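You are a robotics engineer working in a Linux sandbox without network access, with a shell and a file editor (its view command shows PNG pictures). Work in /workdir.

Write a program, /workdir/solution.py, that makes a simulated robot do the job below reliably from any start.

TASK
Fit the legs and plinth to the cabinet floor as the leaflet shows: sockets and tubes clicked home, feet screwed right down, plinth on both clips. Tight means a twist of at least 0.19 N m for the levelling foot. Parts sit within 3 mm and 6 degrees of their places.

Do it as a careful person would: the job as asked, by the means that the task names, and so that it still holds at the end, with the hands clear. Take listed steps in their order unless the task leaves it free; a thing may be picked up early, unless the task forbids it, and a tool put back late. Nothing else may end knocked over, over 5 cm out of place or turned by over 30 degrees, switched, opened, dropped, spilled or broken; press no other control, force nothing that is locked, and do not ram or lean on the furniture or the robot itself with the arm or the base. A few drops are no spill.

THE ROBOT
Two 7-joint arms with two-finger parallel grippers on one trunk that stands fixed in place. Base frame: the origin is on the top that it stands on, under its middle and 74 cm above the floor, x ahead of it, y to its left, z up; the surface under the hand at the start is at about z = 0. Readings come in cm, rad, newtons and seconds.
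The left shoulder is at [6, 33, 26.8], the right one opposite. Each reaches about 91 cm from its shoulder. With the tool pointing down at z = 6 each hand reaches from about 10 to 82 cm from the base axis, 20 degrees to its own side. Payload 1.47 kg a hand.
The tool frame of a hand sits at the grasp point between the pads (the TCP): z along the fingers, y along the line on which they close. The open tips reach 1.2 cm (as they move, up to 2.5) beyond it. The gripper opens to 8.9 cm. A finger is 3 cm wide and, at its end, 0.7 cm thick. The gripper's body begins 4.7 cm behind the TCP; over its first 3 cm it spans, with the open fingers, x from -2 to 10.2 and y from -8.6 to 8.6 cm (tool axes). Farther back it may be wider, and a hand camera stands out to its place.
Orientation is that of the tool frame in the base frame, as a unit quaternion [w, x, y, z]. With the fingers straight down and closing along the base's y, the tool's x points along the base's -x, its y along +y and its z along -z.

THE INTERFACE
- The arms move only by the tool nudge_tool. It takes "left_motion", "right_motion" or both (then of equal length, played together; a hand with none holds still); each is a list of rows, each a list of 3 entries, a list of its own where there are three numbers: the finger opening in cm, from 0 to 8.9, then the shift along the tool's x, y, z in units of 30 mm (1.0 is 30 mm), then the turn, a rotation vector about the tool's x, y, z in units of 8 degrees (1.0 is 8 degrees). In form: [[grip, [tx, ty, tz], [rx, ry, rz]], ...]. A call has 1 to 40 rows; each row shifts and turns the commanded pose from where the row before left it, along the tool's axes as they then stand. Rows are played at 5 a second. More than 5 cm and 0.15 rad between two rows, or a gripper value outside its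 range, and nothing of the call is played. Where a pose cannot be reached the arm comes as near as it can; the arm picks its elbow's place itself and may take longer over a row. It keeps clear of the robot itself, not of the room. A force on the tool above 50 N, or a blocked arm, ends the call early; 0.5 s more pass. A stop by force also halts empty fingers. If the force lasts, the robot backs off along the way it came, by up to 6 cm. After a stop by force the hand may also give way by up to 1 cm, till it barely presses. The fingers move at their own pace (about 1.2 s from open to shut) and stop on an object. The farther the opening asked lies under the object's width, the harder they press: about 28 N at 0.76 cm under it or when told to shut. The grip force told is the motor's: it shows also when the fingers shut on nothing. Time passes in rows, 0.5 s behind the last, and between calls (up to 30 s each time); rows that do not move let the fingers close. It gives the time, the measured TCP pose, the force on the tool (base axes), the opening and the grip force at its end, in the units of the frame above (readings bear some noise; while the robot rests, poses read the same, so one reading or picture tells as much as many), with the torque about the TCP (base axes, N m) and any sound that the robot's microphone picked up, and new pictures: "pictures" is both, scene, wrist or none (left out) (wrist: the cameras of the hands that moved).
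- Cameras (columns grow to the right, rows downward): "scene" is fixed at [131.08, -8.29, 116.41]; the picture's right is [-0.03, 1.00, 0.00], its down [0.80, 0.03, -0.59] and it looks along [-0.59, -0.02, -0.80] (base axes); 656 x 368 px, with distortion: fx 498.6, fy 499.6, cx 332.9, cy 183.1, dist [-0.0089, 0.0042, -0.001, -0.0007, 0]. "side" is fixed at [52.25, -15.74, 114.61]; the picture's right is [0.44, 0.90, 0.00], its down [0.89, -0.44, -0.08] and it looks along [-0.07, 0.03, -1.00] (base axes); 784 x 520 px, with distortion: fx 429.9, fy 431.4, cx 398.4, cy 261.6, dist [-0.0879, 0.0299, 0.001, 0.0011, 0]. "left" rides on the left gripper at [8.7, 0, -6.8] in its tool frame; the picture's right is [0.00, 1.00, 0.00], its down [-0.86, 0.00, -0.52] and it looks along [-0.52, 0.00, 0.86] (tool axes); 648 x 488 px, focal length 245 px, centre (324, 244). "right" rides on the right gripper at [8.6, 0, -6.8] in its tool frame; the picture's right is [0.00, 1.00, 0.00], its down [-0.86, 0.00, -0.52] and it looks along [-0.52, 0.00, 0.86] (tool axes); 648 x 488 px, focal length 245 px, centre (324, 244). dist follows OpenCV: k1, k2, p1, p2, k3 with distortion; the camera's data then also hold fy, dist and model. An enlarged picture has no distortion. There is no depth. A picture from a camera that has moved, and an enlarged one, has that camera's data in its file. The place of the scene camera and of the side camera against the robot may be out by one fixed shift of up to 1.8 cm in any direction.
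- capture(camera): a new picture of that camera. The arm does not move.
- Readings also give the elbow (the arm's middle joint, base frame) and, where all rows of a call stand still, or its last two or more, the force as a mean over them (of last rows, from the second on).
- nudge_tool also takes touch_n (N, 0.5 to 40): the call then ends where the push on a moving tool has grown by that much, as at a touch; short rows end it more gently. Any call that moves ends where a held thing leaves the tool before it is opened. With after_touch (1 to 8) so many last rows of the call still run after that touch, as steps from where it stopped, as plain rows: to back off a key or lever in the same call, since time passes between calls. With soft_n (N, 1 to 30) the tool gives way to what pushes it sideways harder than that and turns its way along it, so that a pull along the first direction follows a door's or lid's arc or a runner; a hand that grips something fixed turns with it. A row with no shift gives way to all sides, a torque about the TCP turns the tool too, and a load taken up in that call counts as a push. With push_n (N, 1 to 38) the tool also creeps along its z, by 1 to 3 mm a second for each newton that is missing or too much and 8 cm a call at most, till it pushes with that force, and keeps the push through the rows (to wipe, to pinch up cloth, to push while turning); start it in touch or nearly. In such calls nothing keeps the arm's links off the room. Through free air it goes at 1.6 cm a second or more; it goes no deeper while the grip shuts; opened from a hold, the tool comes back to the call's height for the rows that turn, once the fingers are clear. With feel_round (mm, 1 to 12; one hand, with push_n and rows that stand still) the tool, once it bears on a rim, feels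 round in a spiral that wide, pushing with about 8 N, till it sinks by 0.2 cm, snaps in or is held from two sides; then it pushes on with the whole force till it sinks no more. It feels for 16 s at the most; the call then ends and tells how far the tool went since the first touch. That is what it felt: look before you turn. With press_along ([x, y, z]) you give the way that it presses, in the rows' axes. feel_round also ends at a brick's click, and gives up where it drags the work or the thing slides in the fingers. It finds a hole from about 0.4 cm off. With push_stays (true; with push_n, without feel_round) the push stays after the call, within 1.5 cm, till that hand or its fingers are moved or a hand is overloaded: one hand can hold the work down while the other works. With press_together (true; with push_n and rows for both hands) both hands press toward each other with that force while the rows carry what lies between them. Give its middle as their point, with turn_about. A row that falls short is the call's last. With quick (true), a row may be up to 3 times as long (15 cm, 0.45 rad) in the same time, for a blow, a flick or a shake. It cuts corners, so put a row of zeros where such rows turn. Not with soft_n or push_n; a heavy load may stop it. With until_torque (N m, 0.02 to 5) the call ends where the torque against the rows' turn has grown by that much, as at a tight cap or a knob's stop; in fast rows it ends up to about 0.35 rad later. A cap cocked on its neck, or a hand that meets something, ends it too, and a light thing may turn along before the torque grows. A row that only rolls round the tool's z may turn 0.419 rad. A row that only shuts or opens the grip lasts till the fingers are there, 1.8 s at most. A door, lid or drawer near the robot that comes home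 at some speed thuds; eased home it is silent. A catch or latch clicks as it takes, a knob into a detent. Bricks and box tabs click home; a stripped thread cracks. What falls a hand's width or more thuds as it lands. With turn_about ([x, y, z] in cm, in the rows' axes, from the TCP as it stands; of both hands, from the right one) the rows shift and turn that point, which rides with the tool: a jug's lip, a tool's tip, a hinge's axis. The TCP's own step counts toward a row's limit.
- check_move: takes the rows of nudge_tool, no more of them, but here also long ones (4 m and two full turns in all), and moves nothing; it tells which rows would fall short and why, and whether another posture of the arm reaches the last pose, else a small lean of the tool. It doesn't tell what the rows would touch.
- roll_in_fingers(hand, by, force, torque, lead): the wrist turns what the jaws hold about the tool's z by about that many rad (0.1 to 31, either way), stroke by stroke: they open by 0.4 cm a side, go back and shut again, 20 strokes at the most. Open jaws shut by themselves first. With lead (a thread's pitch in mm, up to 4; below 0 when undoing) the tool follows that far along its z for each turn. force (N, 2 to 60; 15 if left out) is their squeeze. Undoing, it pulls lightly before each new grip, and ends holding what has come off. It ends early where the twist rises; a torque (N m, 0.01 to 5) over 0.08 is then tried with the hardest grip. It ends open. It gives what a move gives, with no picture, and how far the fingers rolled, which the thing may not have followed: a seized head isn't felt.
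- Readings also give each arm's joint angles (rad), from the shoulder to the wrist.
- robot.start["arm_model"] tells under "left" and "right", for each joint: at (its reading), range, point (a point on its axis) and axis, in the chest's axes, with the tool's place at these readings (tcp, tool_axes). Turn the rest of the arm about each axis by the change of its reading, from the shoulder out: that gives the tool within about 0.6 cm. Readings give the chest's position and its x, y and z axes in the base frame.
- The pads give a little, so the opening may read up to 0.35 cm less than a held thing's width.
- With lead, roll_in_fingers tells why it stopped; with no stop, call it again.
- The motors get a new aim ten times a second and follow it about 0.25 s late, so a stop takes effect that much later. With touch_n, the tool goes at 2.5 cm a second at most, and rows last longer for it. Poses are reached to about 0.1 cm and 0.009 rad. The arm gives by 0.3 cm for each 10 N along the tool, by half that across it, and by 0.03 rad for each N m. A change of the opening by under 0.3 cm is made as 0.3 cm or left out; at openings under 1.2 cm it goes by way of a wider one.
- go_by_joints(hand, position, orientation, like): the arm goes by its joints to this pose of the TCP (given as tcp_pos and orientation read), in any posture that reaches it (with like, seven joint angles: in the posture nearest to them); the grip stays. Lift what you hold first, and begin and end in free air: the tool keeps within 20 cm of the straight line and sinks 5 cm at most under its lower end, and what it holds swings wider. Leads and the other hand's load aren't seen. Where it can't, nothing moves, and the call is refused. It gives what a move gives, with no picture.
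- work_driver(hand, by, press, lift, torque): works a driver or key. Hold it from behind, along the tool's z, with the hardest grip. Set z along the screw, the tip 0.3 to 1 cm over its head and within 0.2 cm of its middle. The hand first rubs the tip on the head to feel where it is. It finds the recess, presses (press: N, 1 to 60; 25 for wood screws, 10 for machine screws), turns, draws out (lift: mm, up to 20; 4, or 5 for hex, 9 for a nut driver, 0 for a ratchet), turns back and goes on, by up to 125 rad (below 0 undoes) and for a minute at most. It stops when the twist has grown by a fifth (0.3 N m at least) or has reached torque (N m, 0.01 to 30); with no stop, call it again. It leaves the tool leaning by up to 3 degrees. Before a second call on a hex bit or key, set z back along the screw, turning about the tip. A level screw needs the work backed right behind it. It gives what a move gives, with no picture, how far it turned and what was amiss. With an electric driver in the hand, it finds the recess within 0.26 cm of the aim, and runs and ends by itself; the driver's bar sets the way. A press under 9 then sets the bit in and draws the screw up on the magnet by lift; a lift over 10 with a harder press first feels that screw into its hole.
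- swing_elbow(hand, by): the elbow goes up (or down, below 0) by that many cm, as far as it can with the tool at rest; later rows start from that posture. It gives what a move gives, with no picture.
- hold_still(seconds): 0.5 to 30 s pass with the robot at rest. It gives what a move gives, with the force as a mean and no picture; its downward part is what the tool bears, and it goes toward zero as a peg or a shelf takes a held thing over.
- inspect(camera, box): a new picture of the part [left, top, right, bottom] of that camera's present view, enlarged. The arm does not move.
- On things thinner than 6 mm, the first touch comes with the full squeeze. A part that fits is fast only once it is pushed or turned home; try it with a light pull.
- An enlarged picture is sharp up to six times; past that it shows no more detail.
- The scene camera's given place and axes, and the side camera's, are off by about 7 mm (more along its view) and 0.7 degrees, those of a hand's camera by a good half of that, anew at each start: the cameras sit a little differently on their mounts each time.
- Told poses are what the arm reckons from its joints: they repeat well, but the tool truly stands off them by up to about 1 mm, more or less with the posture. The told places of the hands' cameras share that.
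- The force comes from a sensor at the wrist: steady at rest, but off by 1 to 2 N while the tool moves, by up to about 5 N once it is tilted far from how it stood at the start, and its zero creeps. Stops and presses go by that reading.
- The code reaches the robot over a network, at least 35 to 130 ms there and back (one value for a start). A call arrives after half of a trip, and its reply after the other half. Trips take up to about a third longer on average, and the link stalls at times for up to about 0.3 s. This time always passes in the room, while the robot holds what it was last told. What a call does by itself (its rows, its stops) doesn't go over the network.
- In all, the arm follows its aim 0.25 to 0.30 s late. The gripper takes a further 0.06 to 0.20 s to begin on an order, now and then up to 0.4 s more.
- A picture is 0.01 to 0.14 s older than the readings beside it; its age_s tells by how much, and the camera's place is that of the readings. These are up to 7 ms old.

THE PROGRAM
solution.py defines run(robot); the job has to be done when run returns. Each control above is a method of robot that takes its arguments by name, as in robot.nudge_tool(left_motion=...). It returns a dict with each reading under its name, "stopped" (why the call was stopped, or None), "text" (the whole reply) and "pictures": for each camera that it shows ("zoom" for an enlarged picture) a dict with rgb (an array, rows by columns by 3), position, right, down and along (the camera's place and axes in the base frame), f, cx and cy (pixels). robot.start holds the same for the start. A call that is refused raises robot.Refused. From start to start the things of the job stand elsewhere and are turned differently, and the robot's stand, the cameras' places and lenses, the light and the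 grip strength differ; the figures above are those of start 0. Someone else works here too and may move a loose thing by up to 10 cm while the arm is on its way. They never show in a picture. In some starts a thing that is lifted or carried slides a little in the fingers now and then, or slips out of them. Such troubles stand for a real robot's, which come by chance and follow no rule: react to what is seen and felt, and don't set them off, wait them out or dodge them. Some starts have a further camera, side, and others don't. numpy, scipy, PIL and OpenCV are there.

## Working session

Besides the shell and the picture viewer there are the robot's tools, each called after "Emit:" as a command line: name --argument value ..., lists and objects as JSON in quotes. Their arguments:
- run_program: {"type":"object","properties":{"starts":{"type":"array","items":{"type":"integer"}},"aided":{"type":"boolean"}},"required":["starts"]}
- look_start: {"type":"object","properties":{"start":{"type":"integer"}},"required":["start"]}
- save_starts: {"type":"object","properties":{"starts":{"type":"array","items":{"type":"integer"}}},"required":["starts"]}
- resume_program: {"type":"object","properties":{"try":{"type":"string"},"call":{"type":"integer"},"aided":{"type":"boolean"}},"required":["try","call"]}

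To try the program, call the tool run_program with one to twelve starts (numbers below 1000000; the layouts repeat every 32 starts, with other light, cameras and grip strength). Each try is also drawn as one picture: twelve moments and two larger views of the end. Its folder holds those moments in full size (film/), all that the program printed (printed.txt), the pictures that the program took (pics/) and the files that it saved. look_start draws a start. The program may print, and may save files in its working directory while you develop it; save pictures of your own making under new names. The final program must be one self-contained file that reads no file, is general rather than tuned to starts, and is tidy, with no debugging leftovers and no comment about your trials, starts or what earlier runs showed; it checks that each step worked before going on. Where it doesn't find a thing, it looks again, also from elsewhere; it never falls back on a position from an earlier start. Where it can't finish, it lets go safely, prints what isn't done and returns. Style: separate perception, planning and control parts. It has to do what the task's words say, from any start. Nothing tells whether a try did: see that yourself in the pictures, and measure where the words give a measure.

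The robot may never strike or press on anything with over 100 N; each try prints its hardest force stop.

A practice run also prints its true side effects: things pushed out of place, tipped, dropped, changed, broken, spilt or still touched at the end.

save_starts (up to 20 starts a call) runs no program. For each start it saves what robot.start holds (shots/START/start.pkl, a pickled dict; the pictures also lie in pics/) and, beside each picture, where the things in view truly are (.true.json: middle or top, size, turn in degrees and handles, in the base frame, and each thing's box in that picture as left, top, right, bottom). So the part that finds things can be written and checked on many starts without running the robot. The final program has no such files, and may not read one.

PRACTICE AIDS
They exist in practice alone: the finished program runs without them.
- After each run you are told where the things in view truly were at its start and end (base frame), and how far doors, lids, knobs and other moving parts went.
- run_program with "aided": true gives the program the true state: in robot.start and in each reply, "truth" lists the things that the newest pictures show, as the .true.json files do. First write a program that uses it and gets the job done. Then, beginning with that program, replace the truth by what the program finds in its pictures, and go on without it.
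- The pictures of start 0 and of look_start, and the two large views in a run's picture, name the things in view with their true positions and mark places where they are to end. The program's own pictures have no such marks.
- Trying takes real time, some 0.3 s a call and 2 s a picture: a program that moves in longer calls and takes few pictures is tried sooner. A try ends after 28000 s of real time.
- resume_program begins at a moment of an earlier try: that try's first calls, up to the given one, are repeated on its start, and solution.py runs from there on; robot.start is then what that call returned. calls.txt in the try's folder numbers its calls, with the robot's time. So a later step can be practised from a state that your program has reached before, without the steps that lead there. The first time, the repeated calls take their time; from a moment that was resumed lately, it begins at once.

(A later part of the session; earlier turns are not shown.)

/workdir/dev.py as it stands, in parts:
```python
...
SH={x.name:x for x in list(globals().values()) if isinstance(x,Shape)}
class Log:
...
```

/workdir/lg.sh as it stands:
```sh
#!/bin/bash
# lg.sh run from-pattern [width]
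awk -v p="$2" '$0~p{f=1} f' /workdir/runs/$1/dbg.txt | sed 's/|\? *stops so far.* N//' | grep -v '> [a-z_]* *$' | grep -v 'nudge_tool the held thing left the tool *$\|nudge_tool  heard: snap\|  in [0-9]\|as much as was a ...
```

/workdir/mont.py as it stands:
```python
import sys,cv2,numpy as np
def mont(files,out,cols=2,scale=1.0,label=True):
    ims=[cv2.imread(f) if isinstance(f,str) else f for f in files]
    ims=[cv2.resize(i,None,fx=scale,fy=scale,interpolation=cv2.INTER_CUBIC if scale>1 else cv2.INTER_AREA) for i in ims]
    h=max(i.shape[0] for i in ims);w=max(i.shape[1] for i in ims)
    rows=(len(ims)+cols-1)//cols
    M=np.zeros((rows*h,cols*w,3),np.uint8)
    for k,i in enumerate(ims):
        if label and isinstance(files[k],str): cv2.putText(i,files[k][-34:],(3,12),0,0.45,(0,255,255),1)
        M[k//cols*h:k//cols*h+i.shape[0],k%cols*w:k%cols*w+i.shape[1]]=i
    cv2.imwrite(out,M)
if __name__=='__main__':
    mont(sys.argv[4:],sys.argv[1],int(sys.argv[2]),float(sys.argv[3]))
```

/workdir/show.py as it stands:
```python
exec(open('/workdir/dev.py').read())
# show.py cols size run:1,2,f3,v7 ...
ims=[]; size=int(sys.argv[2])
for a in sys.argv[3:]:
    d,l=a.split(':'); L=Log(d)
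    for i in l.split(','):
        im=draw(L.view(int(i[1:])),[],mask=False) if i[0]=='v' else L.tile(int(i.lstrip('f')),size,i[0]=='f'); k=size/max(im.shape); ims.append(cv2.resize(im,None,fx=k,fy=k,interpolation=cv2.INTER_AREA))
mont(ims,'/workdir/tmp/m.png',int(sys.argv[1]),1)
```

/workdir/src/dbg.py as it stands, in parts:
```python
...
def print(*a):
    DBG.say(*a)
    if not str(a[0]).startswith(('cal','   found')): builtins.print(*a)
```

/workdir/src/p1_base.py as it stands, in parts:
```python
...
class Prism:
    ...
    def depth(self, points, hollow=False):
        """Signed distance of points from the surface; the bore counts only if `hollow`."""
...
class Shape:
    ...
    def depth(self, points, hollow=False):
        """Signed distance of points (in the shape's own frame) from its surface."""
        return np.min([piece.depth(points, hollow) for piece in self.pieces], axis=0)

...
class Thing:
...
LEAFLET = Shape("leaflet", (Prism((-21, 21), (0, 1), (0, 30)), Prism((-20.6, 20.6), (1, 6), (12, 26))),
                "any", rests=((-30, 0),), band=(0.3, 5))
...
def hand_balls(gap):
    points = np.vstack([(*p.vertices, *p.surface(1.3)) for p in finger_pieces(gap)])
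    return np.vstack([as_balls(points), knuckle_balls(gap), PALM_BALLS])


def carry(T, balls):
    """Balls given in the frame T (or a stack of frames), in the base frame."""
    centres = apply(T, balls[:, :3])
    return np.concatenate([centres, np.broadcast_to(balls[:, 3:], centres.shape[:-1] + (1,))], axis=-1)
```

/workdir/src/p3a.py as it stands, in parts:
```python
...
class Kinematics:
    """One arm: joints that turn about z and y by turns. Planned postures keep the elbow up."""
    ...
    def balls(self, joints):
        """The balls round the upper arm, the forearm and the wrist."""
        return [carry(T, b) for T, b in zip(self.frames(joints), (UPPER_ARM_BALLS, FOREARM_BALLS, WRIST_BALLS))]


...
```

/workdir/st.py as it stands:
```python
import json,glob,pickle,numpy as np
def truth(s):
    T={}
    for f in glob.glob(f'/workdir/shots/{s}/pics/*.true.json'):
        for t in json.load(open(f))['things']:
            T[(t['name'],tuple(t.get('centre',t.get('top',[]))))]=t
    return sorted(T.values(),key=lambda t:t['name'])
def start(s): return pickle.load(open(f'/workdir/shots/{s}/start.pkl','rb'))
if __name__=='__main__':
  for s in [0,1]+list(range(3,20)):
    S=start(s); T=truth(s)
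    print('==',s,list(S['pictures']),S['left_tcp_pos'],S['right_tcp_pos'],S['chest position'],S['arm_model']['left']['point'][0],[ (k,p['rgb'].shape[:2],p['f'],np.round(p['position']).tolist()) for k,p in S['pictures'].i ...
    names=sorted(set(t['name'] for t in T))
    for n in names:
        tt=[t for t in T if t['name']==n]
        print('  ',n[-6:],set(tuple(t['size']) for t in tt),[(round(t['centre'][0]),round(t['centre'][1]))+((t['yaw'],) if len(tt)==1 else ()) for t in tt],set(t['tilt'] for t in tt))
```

View /workdir/runs/029_start44/film.png

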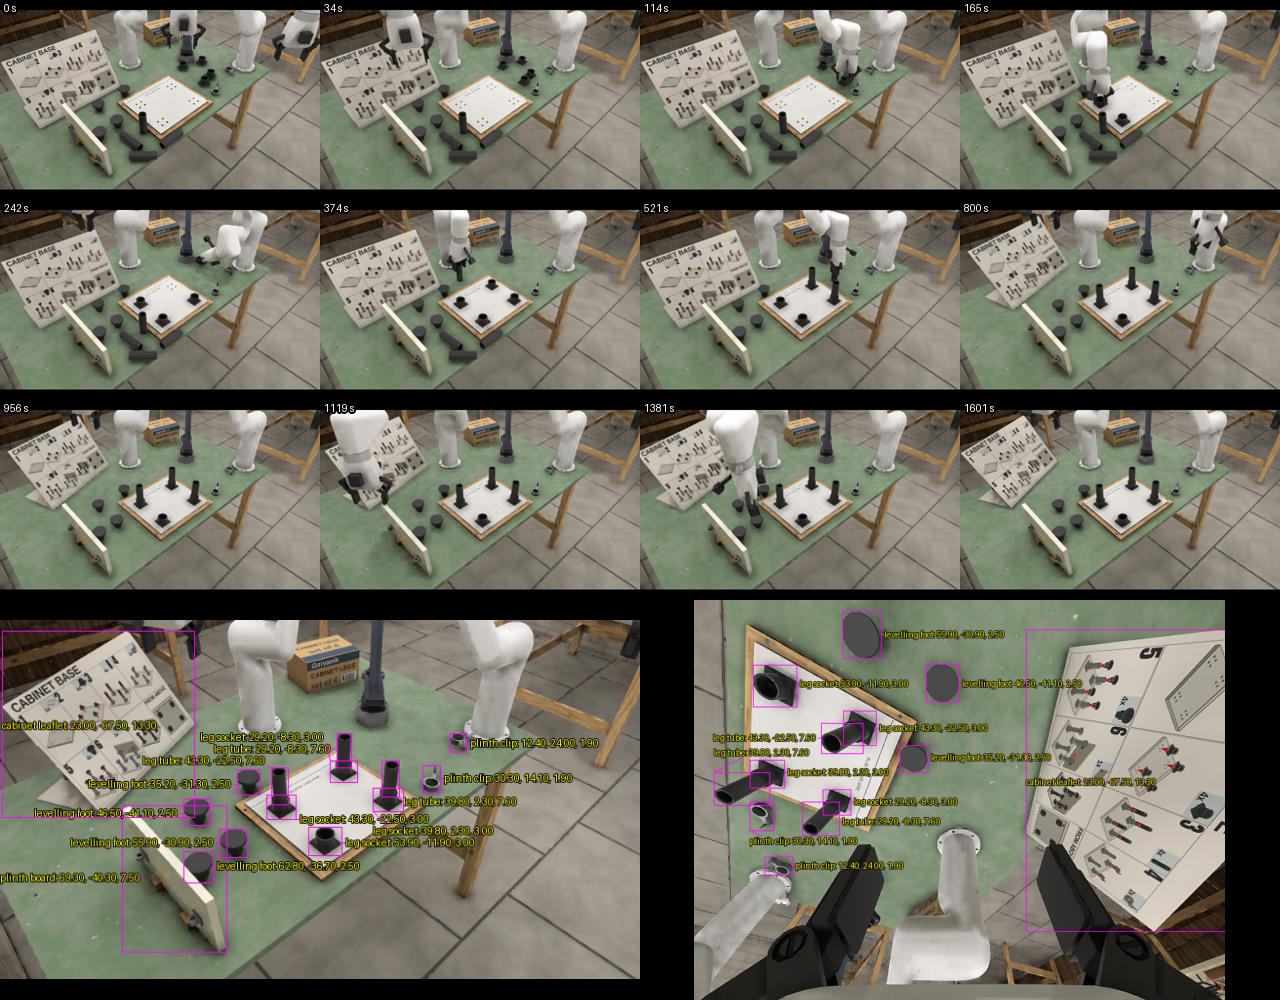

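```bash
cd /workdir && cat > tmp/c1.py <<'E'
exec(open('/workdir/dev.py').read())
L=Log('029_start44'); last=None
for i,e in enumerate(L.d['views']):
    for t in e['truth'] or []:
        if 'leaflet' in t['name']:
            k=(tuple(t['centre']),t['yaw'])
            if k!=last: print('prev seen',prev if last else None,'now',i,e['call'],k)
            last=k; prev=(i,e['call'])
E
python3 tmp/c1.py; ./lg.sh 029_start44 'CHECKPOINT tube' 200 | sed 's/(Hold(piece=\([0-9]\).*))/p\1/' | awk '$1>250 && $1<560'
```

```text
prev seen None now 9 19 ((37.0, -56.2, 13.3), 136.0)
prev seen (131, 437) now 139 454 ((28.1, -63.9, 16.2), 145.0)
prev seen (139, 454) now 140 456 ((27.8, -64.4, 16.3), 145.0)
prev seen (140, 456) now 141 459 ((29.8, -60.8, 15.2), 144.0)
prev seen (141, 459) now 142 461 ((25.8, -61.5, 13.3), 151.0)
prev seen (142, 461) now 143 463 ((23.6, -62.7, 13.3), 155.0)
prev seen (188, 559) now 210 610 ((23.7, -63.4, 13.3), 152.0)
prev seen (235, 666) now 257 715 ((25.0, -66.1, 13.3), 154.0)
prev seen (282, 771) now 283 773 ((24.9, -66.8, 13.3), 155.0)
prev seen (331, 876) now 332 880 ((23.0, -67.5, 13.3), 164.0)
261 t430 found tube [62.7 -7.9 1.5] 90 0.69
261 t430 world 10 missing [] views 73
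270 t440 ends [63. -8. 2.] [[0.94, 0.82], [0.93, 0.69], [0.85, 0.76]]
270 t440 ends [58. -7. 3.] [[0.73, 0.65], [0.86, 0.8], [0.8, 0.86]]
270 t440 take tube [71. -18.5 1.5] right p0, '0.79 1.50') [30. 60.]
273 t448 pre #26 0.83 [0.18 0.02 0.] [0. 0. 0.6] true[-0.05 -0. -0.05] tilt 90
280 t458 found steady 0.80 free 0.79 moved 0.05 [0.02 -0.03 0.02]
280 t458 held #27 0.80 [0. 0. 0.] [0. 0. 0.] true[0.02 -0.02 -0.07] tilt 0
280 t458 mate #28 0.63 [-0.02 0.04 0.03] [0. 0. 0.] true[0.08 0.18 0.05] tilt 0
284 t464 enter 3.97 False
292 t478 press 25 1 -0.96 -1.09
296 t481 seat #29 0.63 [0.05 0. 0.] [0. 0. 0.] true[0.06 0.05 0.] tilt 0
296 t481 CHECKPOINT tube
296 t481 take tube [62.7 -7.9 1.5] right p0, '0.32 0.76') [36. 60.]
299 t488 pre #30 0.81 [0.15 0.02 0.] [-0. -0. -0.3] true[-0.06 -0.02 -0.05] tilt 90
304 t497 > go_by_joints heard: thud
308 t501 found steady 0.86 free 0.78 moved 0.21 [0.12 0.09 -0.05]
308 t501 held #31 0.86 [0. 0. 0.] [0. 0. 0.] true[-0.07 0.02 0.08] tilt 1
312 t509 take tube [21.3 3.7 5.1] right p0, '1.00 1.50') [0. 0.]
317 t516 pre #32 0.75 [0. -0.24 0.] [0. 0. 0.] true[0.02 0.12 0.06] tilt 0
323 t525 found steady 0.85 free 0.84 moved 0.21 [0.16 -0.04 -0.08]
323 t525 held #33 0.85 [0. 0. 0.] [0. 0. 0.] true[0.08 0.08 0.07] tilt 0
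323 t525 mate #34 0.57 [0.01 -0.06 0.] [0. 0. 0.] true[0.09 -0.07 0.05] tilt 0
327 t530 enter 4.65 True
328 t534 > nudge_tool it sank and bears again, or is held from two sides the right tool went since the first touch: [-0.06, -0.02, -2.16]
334 t544 press 25 1 -0.92 -1.1
337 t546 seat #35 0.69 [-0.01 0.05 0.] [0. 0. 0.] true[0.08 -0.05 0.] tilt 0
337 t546 CHECKPOINT tube
337 t546 take tube [57.8 -7. 2.8] right p0, '0.63 1.50') [32. 60.]
340 t551 pre #36 0.37 [-0.02 0.4 0.] [-0. -0. 2.5] true[-17.99 8.89 4.84] tilt 0
340 t551 Trying again: a tube is not where it was.
351 t563 world 7 missing ['tube'] views 93
357 t572 meas #37 0.09 [0.17 -0.11 0.] [0. 0. 0.] true[-10.49 -10.8 0.] tilt 0
365 t587 meas #40 0.11 [0.02 -0.62 0.] [0. 0. 0.] true[-10.96 -11.06 0.] tilt 0
376 t603 world 7 missing ['tube'] views 104
386 t625 found clip [12.3 24. 1.7] 0 0.7
386 t625 found clip [30.3 14.1 1.7] 0 0.69
386 t625 world 7 missing ['tube'] views 109
396 t652 world 7 missing ['tube'] views 114
406 t663 world 7 missing ['tube'] views 119
419 t692 world 7 missing ['tube'] views 124
431 t712 world 7 missing ['tube'] views 129
441 t728 world 7 missing ['tube'] views 134
451 t741 found clip [12.3 24. 1.7] 0 0.68
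451 t741 world 7 missing ['tube'] views 139
463 t767 world 7 missing ['tube'] views 144
474 t781 world 7 missing ['tube'] views 149
485 t803 world 7 missing ['tube'] views 154
496 t835 found clip [30.3 14.1 1.7] 0 0.67
496 t835 world 7 missing ['tube'] views 159
506 t862 world 7 missing ['tube'] views 164
517 t888 world 7 missing ['tube'] views 169
527 t902 world 7 missing ['tube'] views 174
537 t919 world 7 missing ['tube'] views 179
550 t943 world 7 missing ['tube'] views 185
```

```bash
cd /workdir && cat > tmp/c1.py <<'E'
exec(open('/workdir/dev.py').read())
L=Log('029_start44'); last=None
S=st.start(0); K=Kinematics(S['arm_model']['right'],np.array(S['chest position']))
T=[Thing(SH[n],p) for n,p in L.d['end']['things']]; lf=[t for t in T if t.shape is LEAFLET]
for i in range(136,145):
    e=L.d['views'][i]; print(i,e['call'],e['hand'],e['tool'][:3,3],e['tool'][:3,2],e['joints'], [lf[0].depth(b[:,:3]).__sub__(b[:,3]).min().round(1) for b in K.balls(e['joints'])+[carry(e['tool'],hand_balls(8.9))]])
print(lf[0].corners)
E
python3 tmp/c1.py; sed -n '450,464p' runs/029_start44/calls.txt; python3 show.py 3 500 029_start44:v139,v140,v141,v142,v143,v131
```

```text
136 447 right [19.84 15.49 18.49] [-0.58  0.49 -0.66] [ 0.96  0.14  0.03  2.17  1.05  1.03 -2.13] [np.float64(10.9), np.float64(27.3), np.float64(36.5), np.float64(45.2)]
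137 449 right [22.37 19.85 18.45] [-0.71  0.26 -0.66] [ 0.93  0.47  0.04  1.69  0.82  1.36 -2.17] [np.float64(10.9), np.float64(27.9), np.float64(45.8), np.float64(49.4)]
138 451 right [23.17 24.87 18.43] [-0.76 -0.   -0.66] [ 1.02  0.91 -0.04  0.97  0.73  1.77 -2.19] [np.float64(10.9), np.float64(29.5), np.float64(56.3), np.float64(55.1)]
139 454 right [ 18.69 -57.38  23.42] [ 0.37  0.07 -0.93] [-1.33 -0.74 -0.05  2.69  0.37  1.22 -1.12] [np.float64(9.4), np.float64(21.9), np.float64(17.1), np.float64(2.2)]
140 456 right [ 24.56 -61.9   23.19] [ 0.1   0.28 -0.95] [-1.11 -0.25 -0.03  2.28  0.21  1.34 -0.8 ] [np.float64(10.9), np.float64(22.5), np.float64(16.6), np.float64(1.4)]
141 459 right [ 22.55 -58.99  23.78] [ 0.06  0.11 -0.99] [-1.07 -0.51  0.    2.48  0.1   1.25  0.98] [np.float64(10.9), np.float64(21.9), np.float64(15.7), np.float64(2.7)]
142 461 right [ 20.45 -56.6   23.77] [ 0.11  0.04 -0.99] [-1.11 -0.72 -0.01  2.63  0.12  1.22  1.64] [np.float64(10.9), np.float64(22.0), np.float64(15.5), np.float64(2.0)]
143 463 right [ 18.17 -56.41  23.13] [ 0.26  0.15 -0.95] [-1.34 -0.69 -0.    2.63  0.3   1.3   2.69] [np.float64(9.4), np.float64(22.0), np.float64(16.9), np.float64(1.7)]
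144 466 right [ 66.85 -21.55  24.23] [-0.12 -0.1  -0.99] [ 0.22  0.7  -0.01  0.98 -0.07  1.6   2.66] [np.float64(10.9), np.float64(19.4), np.float64(45.8), np.float64(38.1)]
[[ 58.83 -63.72   0.5 ]
 [ 48.47 -74.56  26.48]
 [ 28.46 -34.71   0.5 ]
 [ 18.1  -45.55  26.48]
 [ 58.23 -64.34   0.  ]
 [ 47.87 -75.19  25.98]
 [ 27.86 -35.33   0.  ]
 [ 17.5  -46.18  25.98]
 [ 53.8  -68.4   10.39]
 [ 48.96 -73.47  22.52]
 [ 24.   -39.95  10.39]
 [ 19.17 -45.01  22.52]
 [ 50.81 -71.54   7.89]
 [ 45.97 -76.6   20.02]
 [ 21.01 -43.08   7.89]
 [ 16.18 -48.14  20.02]]
450 740.8 s go_by_joints
451 740.9 s capture
452 756.4 s go_by_joints
453 757.4 s go_by_joints
454 757.5 s capture
455 758.9 s go_by_joints
456 759.0 s capture
457 760.1 s go_by_joints
458 762.9 s go_by_joints
459 763.0 s capture
460 764.6 s go_by_joints
461 764.7 s capture
462 766.7 s go_by_joints
463 766.9 s capture
464 768.3 s go_by_joints
```

View /workdir/tmp/m.png

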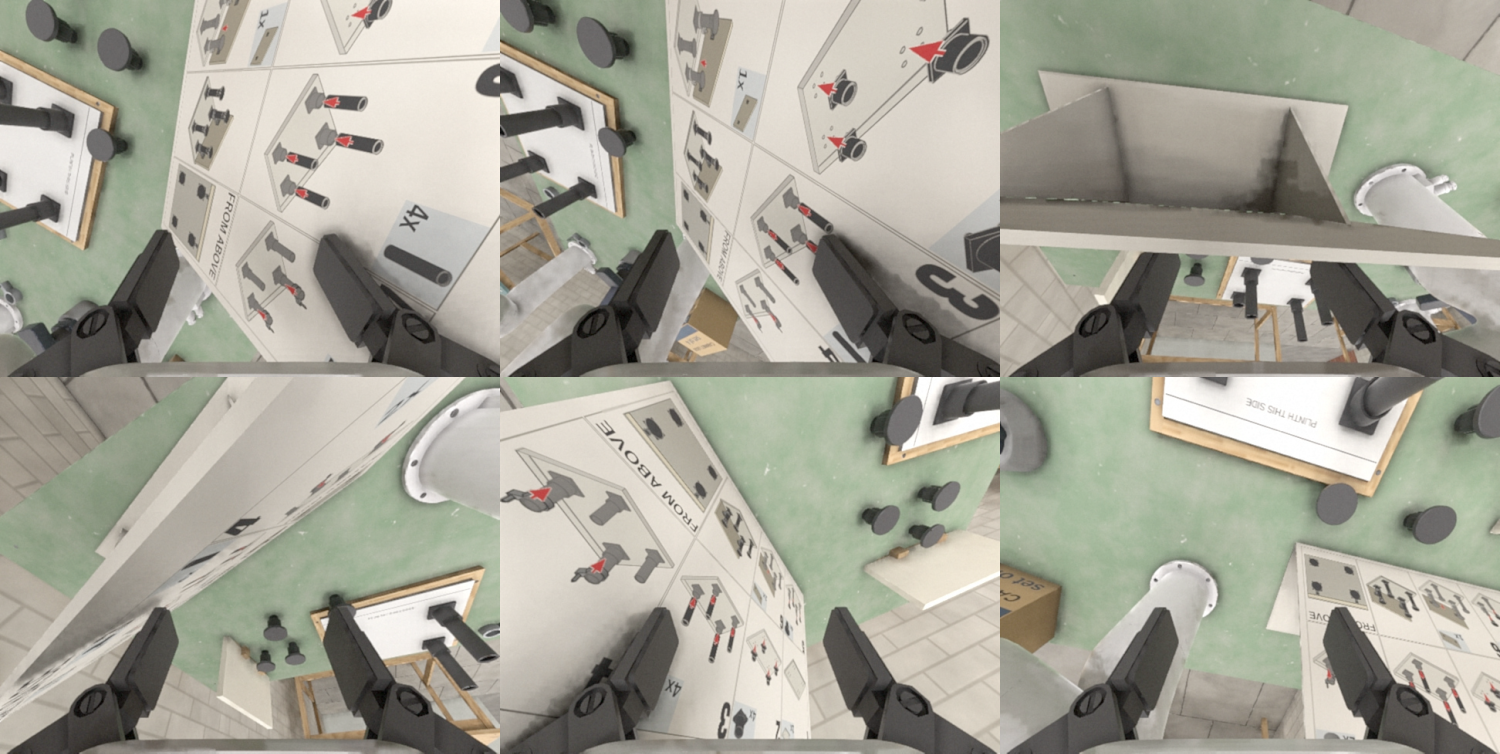

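```bash
cd /workdir && cp -r src tmp/src_029 && cat ed.py && cat src/p2b.py src/p2c.py
```

```text
def sub(f,*pairs):
    p='/workdir/src/'+f+'.py'; s=open(p).read()
    for a,b in zip(pairs[::2],pairs[1::2]):
        assert s.count(a)==1,(f,s.count(a),a); s=s.replace(a,b)
    open(p,'w').write(s)
def between(f,a,b,new):
    p='/workdir/src/'+f+'.py'; s=open(p).read(); assert s.count(a)==1,(f,s.count(a),a); i=s.index(a); j=s.index(b,i+1) if b else len(s)
    open(p,'w').write(s[:i]+new+s[j:])


def hidden_by(thing, points, eye, margin):
    """Which points the thing, grown by the margin, hides from the eye."""
    rays, reach = unit(eye - points), thing.shape.reach + max(margin, 0)
    along = np.einsum("ij,ij->i", thing.centre - points, rays)
    aside = np.linalg.norm(points + along[:, None] * rays - thing.centre, axis=1)
    first, last = np.maximum(along - reach, 0.12), np.minimum(along + reach, np.linalg.norm(eye - points, axis=1))
    near = np.flatnonzero((aside < reach) & (first < last))
    steps = np.linspace(first[near], last[near], int(14 + 2 * reach)).T
    hidden = np.zeros(len(points), bool)
    if len(near):
        hidden[near] = thing.depth(points[near, None] + steps[..., None] * rays[near, None], True).min(axis=1) < margin
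    return hidden


def visible_edges(thing, view, others):
    """Points on the thing's edges that the view shows, and the edges' directions."""
    eye, spacing = view.pose[:3, 3], 0.2 + thing.shape.reach / 40
    edges = [piece.edges(apply(inverse(thing.pose), eye), min(spacing, 0.3 * piece.half.max()))
             for piece in thing.shape.pieces]
    points, along = (np.vstack(column) for column in zip(*edges))
    points, along = apply(thing.pose, points), along @ thing.pose[:3, :3].T
    seen = np.flatnonzero(view.shows(points))
    for cover, margin in [(thing, -0.02)] + [(other, 0.1) for other in others]:
        seen = seen[~hidden_by(cover, points[seen], eye, margin)]
    return points[seen], along[seen]


STEPS = 16      # samples to each side of an edge


def edge_profiles(thing, view, others, freedoms, reach):
    """For each visible edge point: the contrast across the edge within `reach`, in STEPS steps to
    each side, and by how many steps each freedom shifts the edge."""
    points, along = visible_edges(thing, view, others)
    if not len(points):
        return np.zeros((0, 2 * STEPS + 1)), np.zeros((0, len(freedoms)))
    pixels, depths = view.project(points)
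    tangents = unit(view.project(points + 0.01 * along)[0] - pixels)
    normals = tangents[:, ::-1] * (1, -1)
    step = np.maximum(reach * view.focal / depths / STEPS, 0.25)[:, None]
    line = pixels[:, None] + (np.arange(-STEPS, STEPS + 1) * step)[..., None] * normals[:, None]
    across, beside = (np.maximum(step, 1) * normals)[:, None], (1.5 * np.maximum(step, 1) * tangents)[:, None]
    outer, inner = (sum(sample(view.features, line + side * across + k * beside) for k in (-1, 0, 1)) / 3
                    for side in (1, -1))
    change = (outer - inner) * (1, 1.5, 0.7)
    change[..., 0] /= 0.25 + (outer[..., 0] + inner[..., 0]) / 2
    contrast = np.linalg.norm(change, axis=2)
    contrast *= (sample(view.open_sight, line + 3 * across) * sample(view.open_sight, line - 3 * across)) > 0.99
    moved = points + 0.01 * (freedoms[:, None, :3] + np.cross(freedoms[:, None, 3:], points - thing.centre))
    return contrast, (100 * (view.project(moved)[0] - pixels) * normals / step).sum(axis=2).T


def best_step(merit, shifts, spread, rng):
    """Search at random, ever more narrowly, for the move that puts most edges on contrast."""
    best, rows = np.zeros(shifts.shape[1]), np.arange(len(merit))
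    padded = np.pad(merit, ((0, 0), (1, 1)), constant_values=np.median(merit))
    for narrowing in (1, 0.45, 0.2, 0.08):
        tries = np.vstack([best, best + narrowing * spread * rng.uniform(-1, 1, (60 * len(best), len(best)))])
        columns = np.clip(np.round(tries @ shifts.T).astype(int) + STEPS + 1, 0, 2 * STEPS + 2)
        best = tries[np.argmax(padded[rows, columns].sum(axis=1))]
    return best


def ridges(contrast):
    """Where each profile of contrast has a peak, and the peak's place to a fraction of a step."""
    left, middle, right = contrast[:, :-2], contrast[:, 1:-1], contrast[:, 2:]
    peak = (middle > left) & (middle >= right) & (left > 0) & (right > 0) & (middle > 0.06)
    peak &= middle > 0.6 * ndimage.maximum_filter1d(contrast, STEPS // 2 + 1)[:, 1:-1]
    places = np.arange(1 - STEPS, STEPS) + (right - left) / np.maximum(4 * middle - 2 * left - 2 * right, 1e-6)
    return np.where(peak, places, 1e3)


def fit_edges(thing, views, others, freedoms, reach):
    """Move the thing by up to about `reach` so that its edges lie on those in the views.

    A freedom is a shift and a turn about the thing's middle (six numbers). Gives the moved thing
    and the share of its edges that were found.
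    """
    rng, found = np.random.default_rng(0), 0.0
    for span in [reach * share for share in (1, 0.7, 0.4) if reach * share > 0.25] + [0.25, 0.2]:
        profiles = [edge_profiles(thing, view, others, freedoms, span) for view in views]
        if sum(len(contrast) for contrast, _ in profiles) < 30:
            return thing, 0.0
        contrast, shifts = (np.vstack(column) for column in zip(*profiles))
        few = slice(None, None, len(contrast) // 400 + 1)
        move = best_step(contrast[few] / (contrast[few] + 0.2), shifts[few], 0.8 * span, rng)
        places, damping = ridges(contrast), np.eye(len(move)) * (STEPS / span) ** 2
        move = np.linalg.solve(shifts.T @ shifts + 0.3 * damping, shifts.T @ shifts @ move)     # drop what no edge shows
        for _ in range(4):
            apart = places - (shifts @ move)[:, None]
            miss = apart[np.arange(len(apart)), np.abs(apart).argmin(axis=1)]
            weighted = shifts.T * np.exp(-(miss / 3) ** 2)
            move += np.linalg.solve(weighted @ shifts + damping, weighted @ miss)
        twist = move @ freedoms
        spin = Rotation.from_rotvec(twist[3:]).as_matrix()
        thing = Thing(thing.shape, pose(thing.centre + twist[:3], spin) @ pose(-thing.centre) @ thing.pose)
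        found = np.mean(np.abs(miss) < 4)
    return thing, found


def freedoms_of(shape, shifts, turns=()):
    """Shifts along and turns about these axes, the turns scaled to move the shape's ends by about 1 cm."""
    return np.array([np.r_[axis, 0, 0, 0] for axis in shifts] + [np.r_[0, 0, 0, axis / shape.reach] for axis in turns])


def fit_resting(thing, views, others, reach):
    """Fit a thing that can only slide and turn on its support."""
    spins_unseen = thing.shape.symmetry == 0 and abs(thing.pose[2, 2]) > 0.99
    return fit_edges(thing, views, others, freedoms_of(thing.shape, (X, Y), () if spins_unseen else (Z,)), reach)


def fit_leaning(thing, views, others):
    """Fit a thing that may be propped up on something, at any slant."""
    tilts = pose(thing.centre) @ np.vstack([turn(X, rad([0, -20, 20])), turn(Y, rad([-20, 20]))]) @ pose(-thing.centre)
    freedoms = freedoms_of(thing.shape, (X, Y, Z), (X, Y, Z))
    fits = [fit_edges(Thing(thing.shape, guess), views, others, freedoms, 1.0) for guess in tilts @ thing.pose]
    return fit_edges(max(fits, key=lambda fit: fit[1])[0], views, others, freedoms, 0.5)


def edge_count(thing, views, others):
    return sum(len(visible_edges(thing, view, others)[0]) for view in views)


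def fit_held(thing, tool, views, others, knocked=False):
    """Fit a thing that may have slid or turned between the fingers.

    Unless the thing has been knocked, a move has to show clearly to be believed.
    """
    def moved(seen):
        return np.linalg.norm(seen.corners - thing.corners, axis=1).max()

    def merit(fit):
        in_sight = min(edge_count(fit[0], views, others) / max(expected, 70), 1)
        return (fit[1] - 0.3) * in_sight - (0.04 if knocked or len(views) > 1 else 0.13) * np.sqrt(min(moved(fit[0]), 3))

    def best(guesses, reach, turns=()):
        freedoms = freedoms_of(shape, axes * [[1], [0.3], [1]], turns)
        return max((fit_edges(Thing(shape, guess), views, others, freedoms, reach) for guess in guesses), key=merit)

    shape, axes, pinch, start = thing.shape, tool[:3, :3].T, tool @ pose(1.2 * Z), thing.pose
    expected, pivots = edge_count(thing, views, others), [axes[1]] + [thing.pose[:3, 2]] * (shape is SOCKET)
    if expected < 38:
        return thing, 0.0
    steady = fit_edges(thing, views, others, freedoms_of(shape, 0.3 * axes), 0.2)
    if shape is PLINTH:
        start = best(raised(start, np.arange(0, -5, -1.5)), 1.2, pivots)[0].pose
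        start = best(start @ pose(np.outer(np.arange(-10, 11, 2), X)), 1.2, pivots)[0].pose
    slid = best(pinch @ pose(np.outer([0, 1, -1], X + Z)) @ inverse(pinch) @ start, 1.2)[0]
    turned = best(pinch @ turn(Y, rad([0, 7, -7, 15, -15, 25, -25])) @ inverse(pinch) @ start, 1.2, pivots)[0]
    free = best([thing.pose, slid.pose, turned.pose], 0.4, pivots)
    print("   found steady %.2f free %.2f moved %.2f" % (steady[1], free[1], moved(free[0])), ((free[0].centre - thing.centre) @ axes.T).round(2))  #DBG
    return free if moved(free[0]) > 0.22 + shape.reach / 90 and merit(free) > merit(steady) + 0.06 else (thing, steady[1])


def fit_seated(thing, views, others):
    """Fit a part in its seat. A clip may have turned on its tube: the turn that explains most edges is taken."""
    turns = rad([0, 12, -12, 25, -25, 40, -40, 60, -60] if thing.shape is CLIP else [0])
    return max((fit_resting(Thing(thing.shape, guess), views, others, 0.6) for guess in thing.pose @ turn(Z, turns)),
               key=lambda fit: (fit[1] - 0.3) * edge_count(fit[0], views, others))


def tell_ends(tube, views, others):
    """A tube clicks in only with its tapered end. Gives its pose as it is and end for end, and how well each fits."""
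    ways = [tube.pose, tube.pose @ pose(2 * TUBE.centre) @ turn(X, np.pi)]
    return ways, np.array([[fit_resting(Thing(TUBE, way), [view], others, 0.4)[1] for way in ways] for view in views])


CELL, LAYER = 0.33, 0.5     # the grain of the survey's maps, across and upward


@lru_cache(maxsize=None)
def marks(shape, rest):
    """Points just inside and just outside a shape that lies at the origin."""
    thing, rng, off = Thing(shape, shape.lying(rest)), np.random.default_rng(0), 0.5 + shape.reach / 25
    corners = apply(thing.pose, shape.vertices)
    low, high = corners.min(axis=0) - 2 * off, corners.max(axis=0) + 2 * off
    points = rng.uniform((*low[:2], shape.band[0]), (*high[:2], min(shape.band[1], high[2] - 2 * off)), (60000, 3))
    depth = thing.depth(points, hollow=shape is CLIP)
    outside = points[(depth > off) & (depth < 2 * off)][:600]
    beside = ~hidden_by(thing, outside, 1e3 * Z, 0.3) & ~hidden_by(thing, outside, -1e3 * Z, 0.3)
    return points[(depth < -0.15) & (depth > -off)][:90], outside[beside][:90]


def has_gone(thing, view, others):
    """Whether the view shows bare table where the thing should be."""
    points = apply(thing.pose @ inverse(thing.shape.lying(UPRIGHT)), marks(thing.shape, UPRIGHT)[0])
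    points = points[view.shows(points)]
    for other in others:
        points = points[~hidden_by(other, points, view.pose[:3, 3], 0.2)]
    return len(points) > 40 and sample(view.likeness["any"], view.project(points)[0][None]).mean() < 55


def overlap(a, b):
    """How deep two things reach into each other; below 0 if they are apart."""
    if np.linalg.norm(a.centre - b.centre) > a.shape.reach + b.shape.reach + 2:
        return -2.0
    return -min(p.depth(apply(q.pose, np.vstack([q.shape.skin, *(piece.centre for piece in q.shape.pieces)]))).min()
                for p, q in ((a, b), (b, a)))


class Survey:
    """What several views together show of a rectangle of the table, given in some frame."""

    def __init__(self, views, frame, low, high):
        self.views, self.frame = views, frame @ pose([*low, 0])
        self.size = tuple((np.subtract(high, low) / CELL).astype(int).tolist())
        self.covers, self.layers = [], {}

    def allow_for(self, things):
        """Note things that hide what is behind them."""
        self.covers, self.layers = list(things), {}

    def layer(self, colour, number):
        """A map of how well the views agree that there is something of this colour at one height."""
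        if (colour, number) not in self.layers:
            height, votes, weights = number * LAYER, 0.25, 0.5
            columns, rows = np.meshgrid(*(CELL * np.arange(n, dtype=np.float32) for n in self.size), sparse=True)
            for view in self.views:
                T, eye = inverse(view.pose) @ self.frame, apply(inverse(self.frame), view.pose[:3, 3]).tolist()
                lens = np.c_[view.focal * np.eye(3, 2), [*view.middle, 1]]
                warp = lens @ np.c_[CELL * T[:3, :2], apply(T, height * Z)]
                like, weight = (cv2.warpPerspective(image, warp, self.size, flags=cv2.WARP_INVERSE_MAP | cv2.INTER_LINEAR)
                                for image in (view.likeness[colour], view.open_sight))
                for thing in self.covers:
                    corners = apply(inverse(self.frame) @ thing.pose, thing.shape.vertices)
                    if corners[:, 2].max() > height:
                        stretch = (eye[2] - height) / np.clip(eye[2] - corners[:, 2:], 2, eye[2] - height)
                        blank_hull(weight, (eye + (corners - eye) * stretch)[:, :2] / CELL)
                far = ((columns - eye[0]) ** 2 + (rows - eye[1]) ** 2 + eye[2] ** 2) / 45 ** 2
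                weight /= np.maximum(far * far, 1)
                votes, weights = votes + weight * like / 100, weights + weight
            self.layers[colour, number] = (votes / weights) ** 3
        return self.layers[colour, number]

    def mean_at(self, colour, points, beyond):
        """A map of the mean agreement at these offsets from each cell; off the map it is `beyond`."""
        total = np.zeros(self.size[::-1], np.float32)
        for x, y, number in np.round(points / (CELL, CELL, LAYER)).astype(int):
            to, source = ((slice(max(b, 0), min(b, 0) or None), slice(max(a, 0), min(a, 0) or None))
                          for a, b in ((-x, -y), (x, y)))
            total[to] += self.layer(colour, number)[source] - beyond
        return total / len(points) + beyond

    def candidates(self, shape, colour, rest, floor):
        """The places where the shape may lie with this lean, the likeliest first."""
        inside, outside = marks(shape, rest)
        full_turn = 2 * np.pi / (1 if rest[0] % 180 else shape.symmetry or np.inf)
        spins = raised(turn(Z, spaced(0, full_turn, 0.8 / shape.reach + 0.02)), floor)
        best, best_spin = np.zeros(self.size[::-1], np.float32), np.zeros(self.size[::-1], int)
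        for number, spin in enumerate(spins):
            score = self.mean_at(colour, apply(spin, inside), 0) - self.mean_at(colour, apply(spin, outside), 1)
            best_spin[score > best] = number
            best = np.maximum(best, score)
        peaks = np.argwhere((best == ndimage.maximum_filter(best, 9)) & (best > 0.2))
        for y, x in sorted(peaks, key=lambda cell: -best[tuple(cell)]):
            yield Thing(shape, self.frame @ pose([x * CELL, y * CELL, 0]) @ spins[best_spin[y, x]] @ shape.lying(rest))

    def refine(self, thing, others, leaning=False):
        """Fit the thing to the nearest views; gives it and the share of its edges found."""
        middle = thing.centre[None]
        views = sorted((view for view in self.views if view.shows(middle)[0]),
                       key=lambda view: np.linalg.norm(view.pose[:3, 3] - middle)
                       + 50 * any(hidden_by(cover, middle, view.pose[:3, 3], 0)[0] for cover in self.covers))[:6]
        flat = fit_resting(thing, views, others, 0.3 + thing.shape.reach / 14)
        propped = fit_leaning(flat[0], views, others) if leaning else flat
        return propped if propped[1] > flat[1] + 0.1 else flat

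    def find(self, wanted, known, fallen=False):
        """As many of the wanted shapes (a list with repeats) as the views show among the known things.

        Things that have `fallen` may also lie on the panel, or lean on something.
        """
        def is_free(thing, things):
            return thing.corners[:, 2].min() > -0.4 and all(overlap(thing, other) < 0.5 for other in things)

        guesses, tall = [], [thing for thing in known if not (fallen and thing.shape is PANEL)]
        for shape in dict.fromkeys(wanted):
            floors = {RACK_FLOOR if shape is PLINTH else 0.0, *[0.0, PANEL_TOP] * fallen}
            for way in itertools.product(shape.colours.split()[:1 + fallen], shape.rests, floors):
                free = (thing for thing in self.candidates(shape, *way) if is_free(thing, tall))
                guesses += itertools.islice(free, 6 + len(wanted))
        guesses += [Thing(PLINTH, thing.pose @ turn(Z, np.pi)) for thing in guesses if thing.shape is PLINTH]
        guesses, missing, found = [self.refine(thing, tall) for thing in guesses], list(wanted), []
        open_guesses = (thing for thing, share in sorted(guesses, key=lambda guess: -guess[1])
                        if share > 0.28 and thing.shape in missing and is_free(thing, tall + found))
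        for thing in itertools.islice(open_guesses, 8 + 2 * len(wanted)):
            thing, share = self.refine(thing, known + found, fallen)
            print("   found", thing.shape.name, thing.centre.round(1), round(np.degrees(lean(thing.pose))), round(share, 2)) if 0.42 < share < 0.7 else 0  #DBG
            if share > 0.5 and is_free(thing, known + found):
                found.append(thing)
                missing.remove(thing.shape)
        return found
```

```bash
cd /workdir && ./lg.sh 029_start40 'CHECKPOINT tube' 160 | sed 's/(Hold(piece=\([0-9]\).*))/p\1/' | grep -v 'found steady' | tail -62 | head -42; cat tmp/s4.py; grep -c SABOTAGE runs/029_*/dbg.txt
```

```text
237 t362 world 10 missing [] views 71
246 t373 ends [70. -8. 2.] [[0.67, 0.85], [0.75, 0.96], [0.58, 0.86]]
246 t373 ends [55. -2. 7.] [[0.87, 0.71], [0.95, 0.81], [0.9, 0.68]]
246 t373 take tube [54.8 -1.6 7.] right p0, '1.00 1.50') [0. 0.]
250 t380 pre #22 0.77 [-0.06 0.02 0.] [0. 0. 0.] true[0.11 -0.09 0.] tilt 0
255 t387 SABOTAGE tube [49.8 -3.2 12.6]
256 t390 Trying again: the tube has left the fingers.
267 t405 world 10 missing [] views 83
273 t415 ends [50. -3. 7.] [[0.82, 0.65], [0.93, 0.76], [0.9, 0.77]]
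273 t415 take tube [49.8 -3.3 7.] right p0, '1.00 1.50') [0. 0.]
277 t422 pre #23 0.81 [-0.09 -0.03 0.] [0. 0. 0.] true[0.15 -0.01 0.] tilt 0
283 t430 held #24 0.77 [0. 0. 0.] [0. 0. 0.] true[0.22 -0. -0.06] tilt 0
283 t430 mate #25 0.64 [-0.05 0. -0.] [0. 0. 0.] true[0.1 -0.08 0.05] tilt 0
287 t437 enter 3.92 False
294 t449 press 25 0 -0.97 -1.07
295 t453 press 31 1 -0.97 -1.17
299 t456 seat #26 0.60 [0.2 0.07 0.] [0. 0. 0.] true[-0.15 -0.16 0.] tilt 0
299 t456 CHECKPOINT tube
299 t456 take tube [69.7 -8.3 1.5] right p0, '0.50 1.50') [36. 60.]
302 t461 pre #27 0.89 [-0.06 -0.04 0.] [-0. 0. -0.6] true[0.17 -0.05 -0.05] tilt 90
309 t472 held #28 0.80 [0. 0. 0.] [0. 0. 0.] true[0.02 -0.12 -0.16] tilt 1
309 t472 mate #29 0.76 [-0.02 0.01 0.03] [0. 0. 0.] true[0.09 -0.02 0.05] tilt 0
312 t477 enter 4.04 False
320 t491 press 25 0 -0.97 -1.04
321 t494 press 31 1 -0.97 -1.12
324 t497 seat #30 0.62 [-0.03 -0.06 0.] [0. 0. 0.] true[0. 0.01 0.] tilt 0
324 t497 CHECKPOINT tube
324 t497 take foot [78.2 -14.8 2.4] right p0, '1.00 1.41') [15. 15.]
327 t518 pre #31 0.74 [-0.01 -0.03 0.] [0. 0. 0.] true[0.08 -0.04 0.05] tilt 0
333 t527 held #32 0.46 [0. 0. 0.] [0. 0. 0.] true[0.12 -0.06 -0.04] tilt 0
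337 t535 take tube [85.4 -17.4 1.5] right p0, '0.50 1.50') [36. 31.]
341 t542 pre #33 0.83 [0.02 0.03 0.] [-0. -0. -0.3] true[0.08 -0.15 -0.05] tilt 90
348 t553 held #34 0.69 [0.76 0.03 0.55] [0. 12.3 -0.] true[0.39 0.04 -0.09] tilt 102
351 t558 held #35 0.80 [0. 0. 0.] [0. 0. 0.] true[0.43 0.04 -0.03] tilt 90
355 t565 take tube [30.5 13. 1.7] right p0, '0.92 1.50') [30. 60.]
359 t571 pre #36 0.88 [0.15 0.45 0.] [-0. 0. -0.2] true[0.05 -0.1 -0.16] tilt 90
366 t584 SABOTAGE tube [61.2 -4.6 14.3]
367 t586 Trying again: the tube has left the fingers.
378 t600 world 7 missing ['tube'] views 103
384 t612 meas #37 0.10 [0. 0.37 0.] [0. 0. 0.] true[-2.05 -0.71 1.2] tilt 35
391 t626 meas #40 0.11 [-0.08 -0.98 0.] [0. 0. 0.] true[-3.06 -1.61 1.2] tilt 35
402 t644 world 7 missing ['tube'] views 114
exec(open('/workdir/dev.py').read())
ims=[]
for d,k,c in eval(sys.argv[1]):
    L=Log(d); n=L.d['notes'][k]; print(d,k,n['middle'].round(),n['missing'].count('clip'),[Thing(SH[a],b).centre.round().tolist() for a,b in n['things'] if a=='clip'])
    for i in (n['views']*2)[:5]:
        v=L.view(i); ims.append(draw(v,[],Thing(Shape('x',(block(16,16,0,1),)),pose(c)),240))
mont(ims,'/workdir/tmp/m.png',5,1)
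runs/029_start32/dbg.txt:5
runs/029_start35/dbg.txt:1
runs/029_start36/dbg.txt:2
runs/029_start37/dbg.txt:1
runs/029_start38/dbg.txt:1
runs/029_start40/dbg.txt:4
runs/029_start41/dbg.txt:4
runs/029_start42/dbg.txt:0
runs/029_start44/dbg.txt:3
runs/029_start47/dbg.txt:2
```

```bash
cd /workdir && python3 - <<'E'
exec(open('/workdir/dev.py').read())
L=Log('029_start40')
for k,n in enumerate(L.d['notes'][:8]): print(k,n['call'],n['middle'])
E
python3 tmp/s4.py "[('029_start40',3,(58.6,-5.7,7))]"
```

```text
0 185 [43.58 -3.78 13.45]
1 237 [54.79 -1.64 12.99]
2 267 [49.81 -3.12 12.81]
3 378 [61.12 -4.57 14.23]
4 402 [ 70.84 -23.09   0.  ]
5 413 [29.76 17.86  0.  ]
6 424 [47.47 -4.03  0.  ]
7 434 [ 51.06 -35.85   0.  ]
029_start40 3 [61. -5. 14.] 0 [[20.0, 25.0, 2.0], [42.0, 21.0, 2.0]]
```

View /workdir/tmp/m.png

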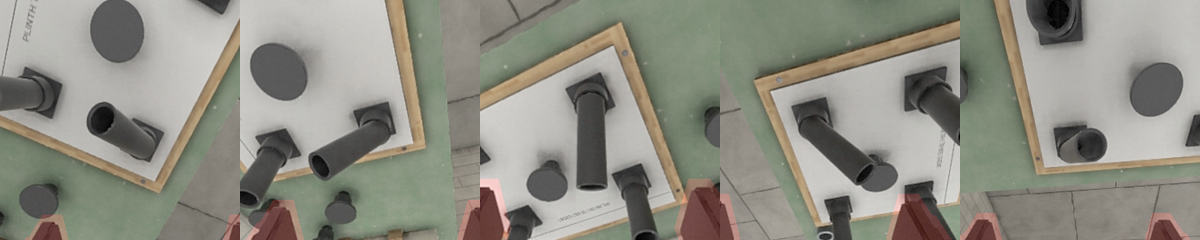

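```bash
cd /workdir && sed -n 1,75p src/p2a.py; cat tmp/s5.py; sed -n '/^class Shape/,/^class Thing/p' src/p1_base.py
```

```text
# ======================================================================================
# Perception
# ======================================================================================

@dataclass
class Camera:
    """What has been learnt about a hand's camera."""
    told: np.ndarray                                                # its told pose in the tool frame
    error: np.ndarray = field(default_factory=pose)                 # from the told pose to the true one
    white: np.ndarray = field(default_factory=lambda: np.full(3, 210.0))


class View:
    """A picture from a hand's camera, with the place it was taken from."""

    def __init__(self, picture, camera, gap, arms):
        self.rgb, self.focal = picture["rgb"], picture["f"]
        self.middle = np.array([picture["cx"], picture["cy"]]) - 0.5
        self.told = pose(picture["position"], np.array([picture[k] for k in ("right", "down", "along")]).T)
        self.camera, self.gap, self.arms = camera, gap, arms
        self.size = np.array(self.rgb.shape[1::-1])
        self.is_wide = self.size[0] > 2 * self.focal

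    @property
    def pose(self):
        return self.told @ self.camera.error

    def project(self, points):
        """Pixels and depths of points."""
        local = apply(inverse(self.pose), points)
        depth = np.maximum(local[..., 2], 0.5)
        return local[..., :2] / depth[..., None] * self.focal + self.middle, depth

    def on_level(self, pixels, height):
        """The points at the given height that these pixels show."""
        T = self.pose
        rays = np.c_[(pixels - self.middle) / self.focal, np.ones(len(pixels))] @ T[:3, :3].T
        return T[:3, 3] + rays * (height - T[2, 3]) / np.minimum(rays[:, 2:], -1e-3)

    def colour_at(self, points):
        colours = sample(self.rgb.astype(np.float32), self.project(points)[0][None], np.nan)[0]
        return np.nanmedian(colours, axis=0) if np.isfinite(colours).any() else np.full(3, np.nan)

    @cached_property
    def features(self):
        """Brightness, greenness and blueness, the last two freed of shade and colour cast."""
        rgb = cv2.GaussianBlur(np.divide(self.rgb, self.camera.white, dtype=np.float32), (0, 0), 0.7)
        red, green, blue = np.moveaxis(np.log(cv2.GaussianBlur(rgb, (0, 0), 0.6) + 0.04), -1, 0)
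        return np.dstack([rgb.mean(axis=2), green - (red + blue) / 2, blue - red])

    @cached_property
    def likeness(self):
        """For each colour of thing, how much each pixel looks like it, in percent."""
        light, green, blue = np.moveaxis(self.features, -1, 0)
        thing = ramp(green, 0.14, 0.07)
        shades = {"any": 1, "dark": ramp(light, 0.48, 0.38), "white": ramp(light, 0.72, 0.9),
                  "grey": ramp(light, 0.25, 0.38) * ramp(blue, -0.12, -0.04)}
        shades["dull"] = shades["grey"] * ramp(light / cv2.dilate(light, np.ones((45, 45))), 0.88, 0.8)
        return {colour: (100 * thing * shade).astype(np.uint8) for colour, shade in shades.items()}

    @cached_property
    def open_sight(self):
        """1 at the pixels that the robot itself does not cover."""
        sight = np.ones(self.rgb.shape[:2], np.float32)
        tool = self.told @ inverse(self.camera.told)
        for piece in (*finger_pieces(self.gap), PALM):
            corners = piece.vertices + 0.15 * np.sign(piece.vertices - piece.centre)
            blank_hull(sight, self.project(apply(tool, corners))[0])
        balls = np.vstack([carry(tool, knuckle_balls(self.gap)), self.arms])
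        pixels, depths = self.project(balls[:, :3])
        for pixel, depth, radius in zip(pixels, depths, np.maximum(balls[:, 3], 1)):
            if depth > radius:
                cv2.circle(sight, tuple(pixel.astype(int).tolist()), int(1.15 * self.focal * radius / depth), 0, -1)
exec(open('/workdir/dev.py').read())
from multiprocessing import Pool
cv2.setNumThreads(1)
def one(a):
    d,k=a; L=Log(d); n=L.d['notes'][k]; T={}
    for i in n['views']:
        for x in L.d['views'][i]['truth'] or []:
            if x['name'] in NAMES and NAMES[x['name']] in SMALL: T[tuple(np.round(x['centre'],1))]=x
    K=[Thing(SH[a],b) for a,b in n['things']]
    W=[(c,x) for c,x in T.items() if not any(t.shape is NAMES[x['name']] and np.linalg.norm(t.centre-c)<1 for t in K)]
    S=Survey([L.view(i) for i in n['views']],pose(n['middle']*(1,1,0)),(-26,-26),(26,26))
    S.allow_for([t for t in K if t.shape in (MAST,COLUMN,LEAFLET,PLINTH) or t.shape in SMALL and t.pose[2,3]>.8 and lean(t.pose)<.1])
    t=time.time(); o=io.StringIO()
    with contextlib.redirect_stdout(o): F=S.find([SH[m] for m in n['missing']],K,True)
    msg=[]
    for f in F:
        m=[(np.linalg.norm(f.centre-c),x) for c,x in W if NAMES[x['name']] is f.shape]; e,x=min(m,key=lambda z:z[0]) if m else (99,None)
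        l=np.degrees(lean(f.pose))
        if e>1.5: msg.append('FALSE %s %s %d'%(f.shape.name,f.centre.round(),l))
        elif e>.4 or min(abs(l-x['tilt']),abs(180-l-x['tilt']) if f.shape is TUBE else 99)>3 or x['tilt'] not in(0,90,68,180,101): msg.append('%s err %.1f tilt %d/%d'%(f.shape.name,e,l,x['tilt']))
    for c,x in W:
        if np.abs(np.subtract(c,n['middle']))[:2].max()<18 and c[2]>0 and not any(np.linalg.norm(f.centre-c)<1.5 for f in F): msg.append('MISS %s %s %d'%(x['name'],np.round(c).tolist(),x['tilt']))
    fl=[l.split()[1][:2]+l.split()[-1] for l in o.getvalue().splitlines()]
    return '%s:%d %.0fs %s %s'%(d[9:],k,time.time()-t,'; '.join(msg),' '.join(fl)) if msg or fl else ''
jobs=[]
for d in sorted(glob.glob('/workdir/runs/%s/dbg.pkl'%sys.argv[1])):
    d=d.split('/')[-2]; N=Log(d).d['notes']; jobs+=[(d,k) for k,n in enumerate(N[:int(sys.argv[2])]) if n['views']]
with Pool(2) as p: print('\n'.join(filter(None,p.map(one,jobs,1))),len(jobs))
class Shape:
    """A kind of thing. Its z axis is upright once it is fitted, with z = 0 at its lowest point."""
    name: str
    pieces: tuple
    colours: str = ""           # the shades that it may show, by name
    holds: tuple = ()
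    symmetry: int = 1           # equal turns about z; 0 for a round thing
    rests: tuple = (UPRIGHT,)   # how it can lie: leaning about x, after a turn about its z, in degrees
    tips: tuple = ()            # leans from which it tips over to a more upright rest
    band: tuple = (0.3, 11)     # the heights at which it stands out from the table

    @cached_property
    def vertices(self):
        return np.vstack([p.vertices for p in self.pieces])

    @cached_property
    def centre(self):
        return (self.vertices.min(axis=0) + self.vertices.max(axis=0)) / 2

    @cached_property
    def reach(self):
        return np.linalg.norm(self.vertices - self.centre, axis=1).max()

    @cached_property
    def skin(self):
        corners = [p.vertices for p in self.pieces if not p.round]
        return np.vstack(corners + [p.surface(max(1.2, self.reach / 7)) for p in self.pieces])

    def depth(self, points, hollow=False):
        """Signed distance of points (in the shape's own frame) from its surface."""
        return np.min([piece.depth(points, hollow) for piece in self.pieces], axis=0)

    def lying(self, rest):
        """The pose in which it lies on the table in that way, its middle over the origin."""
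        T = turn(X, rad(rest[0])) @ turn(Z, rad(rest[1])) @ pose(-self.centre)
        return raised(T, -apply(T, self.vertices)[:, 2].min())


@dataclass(eq=False)
class Thing:
```

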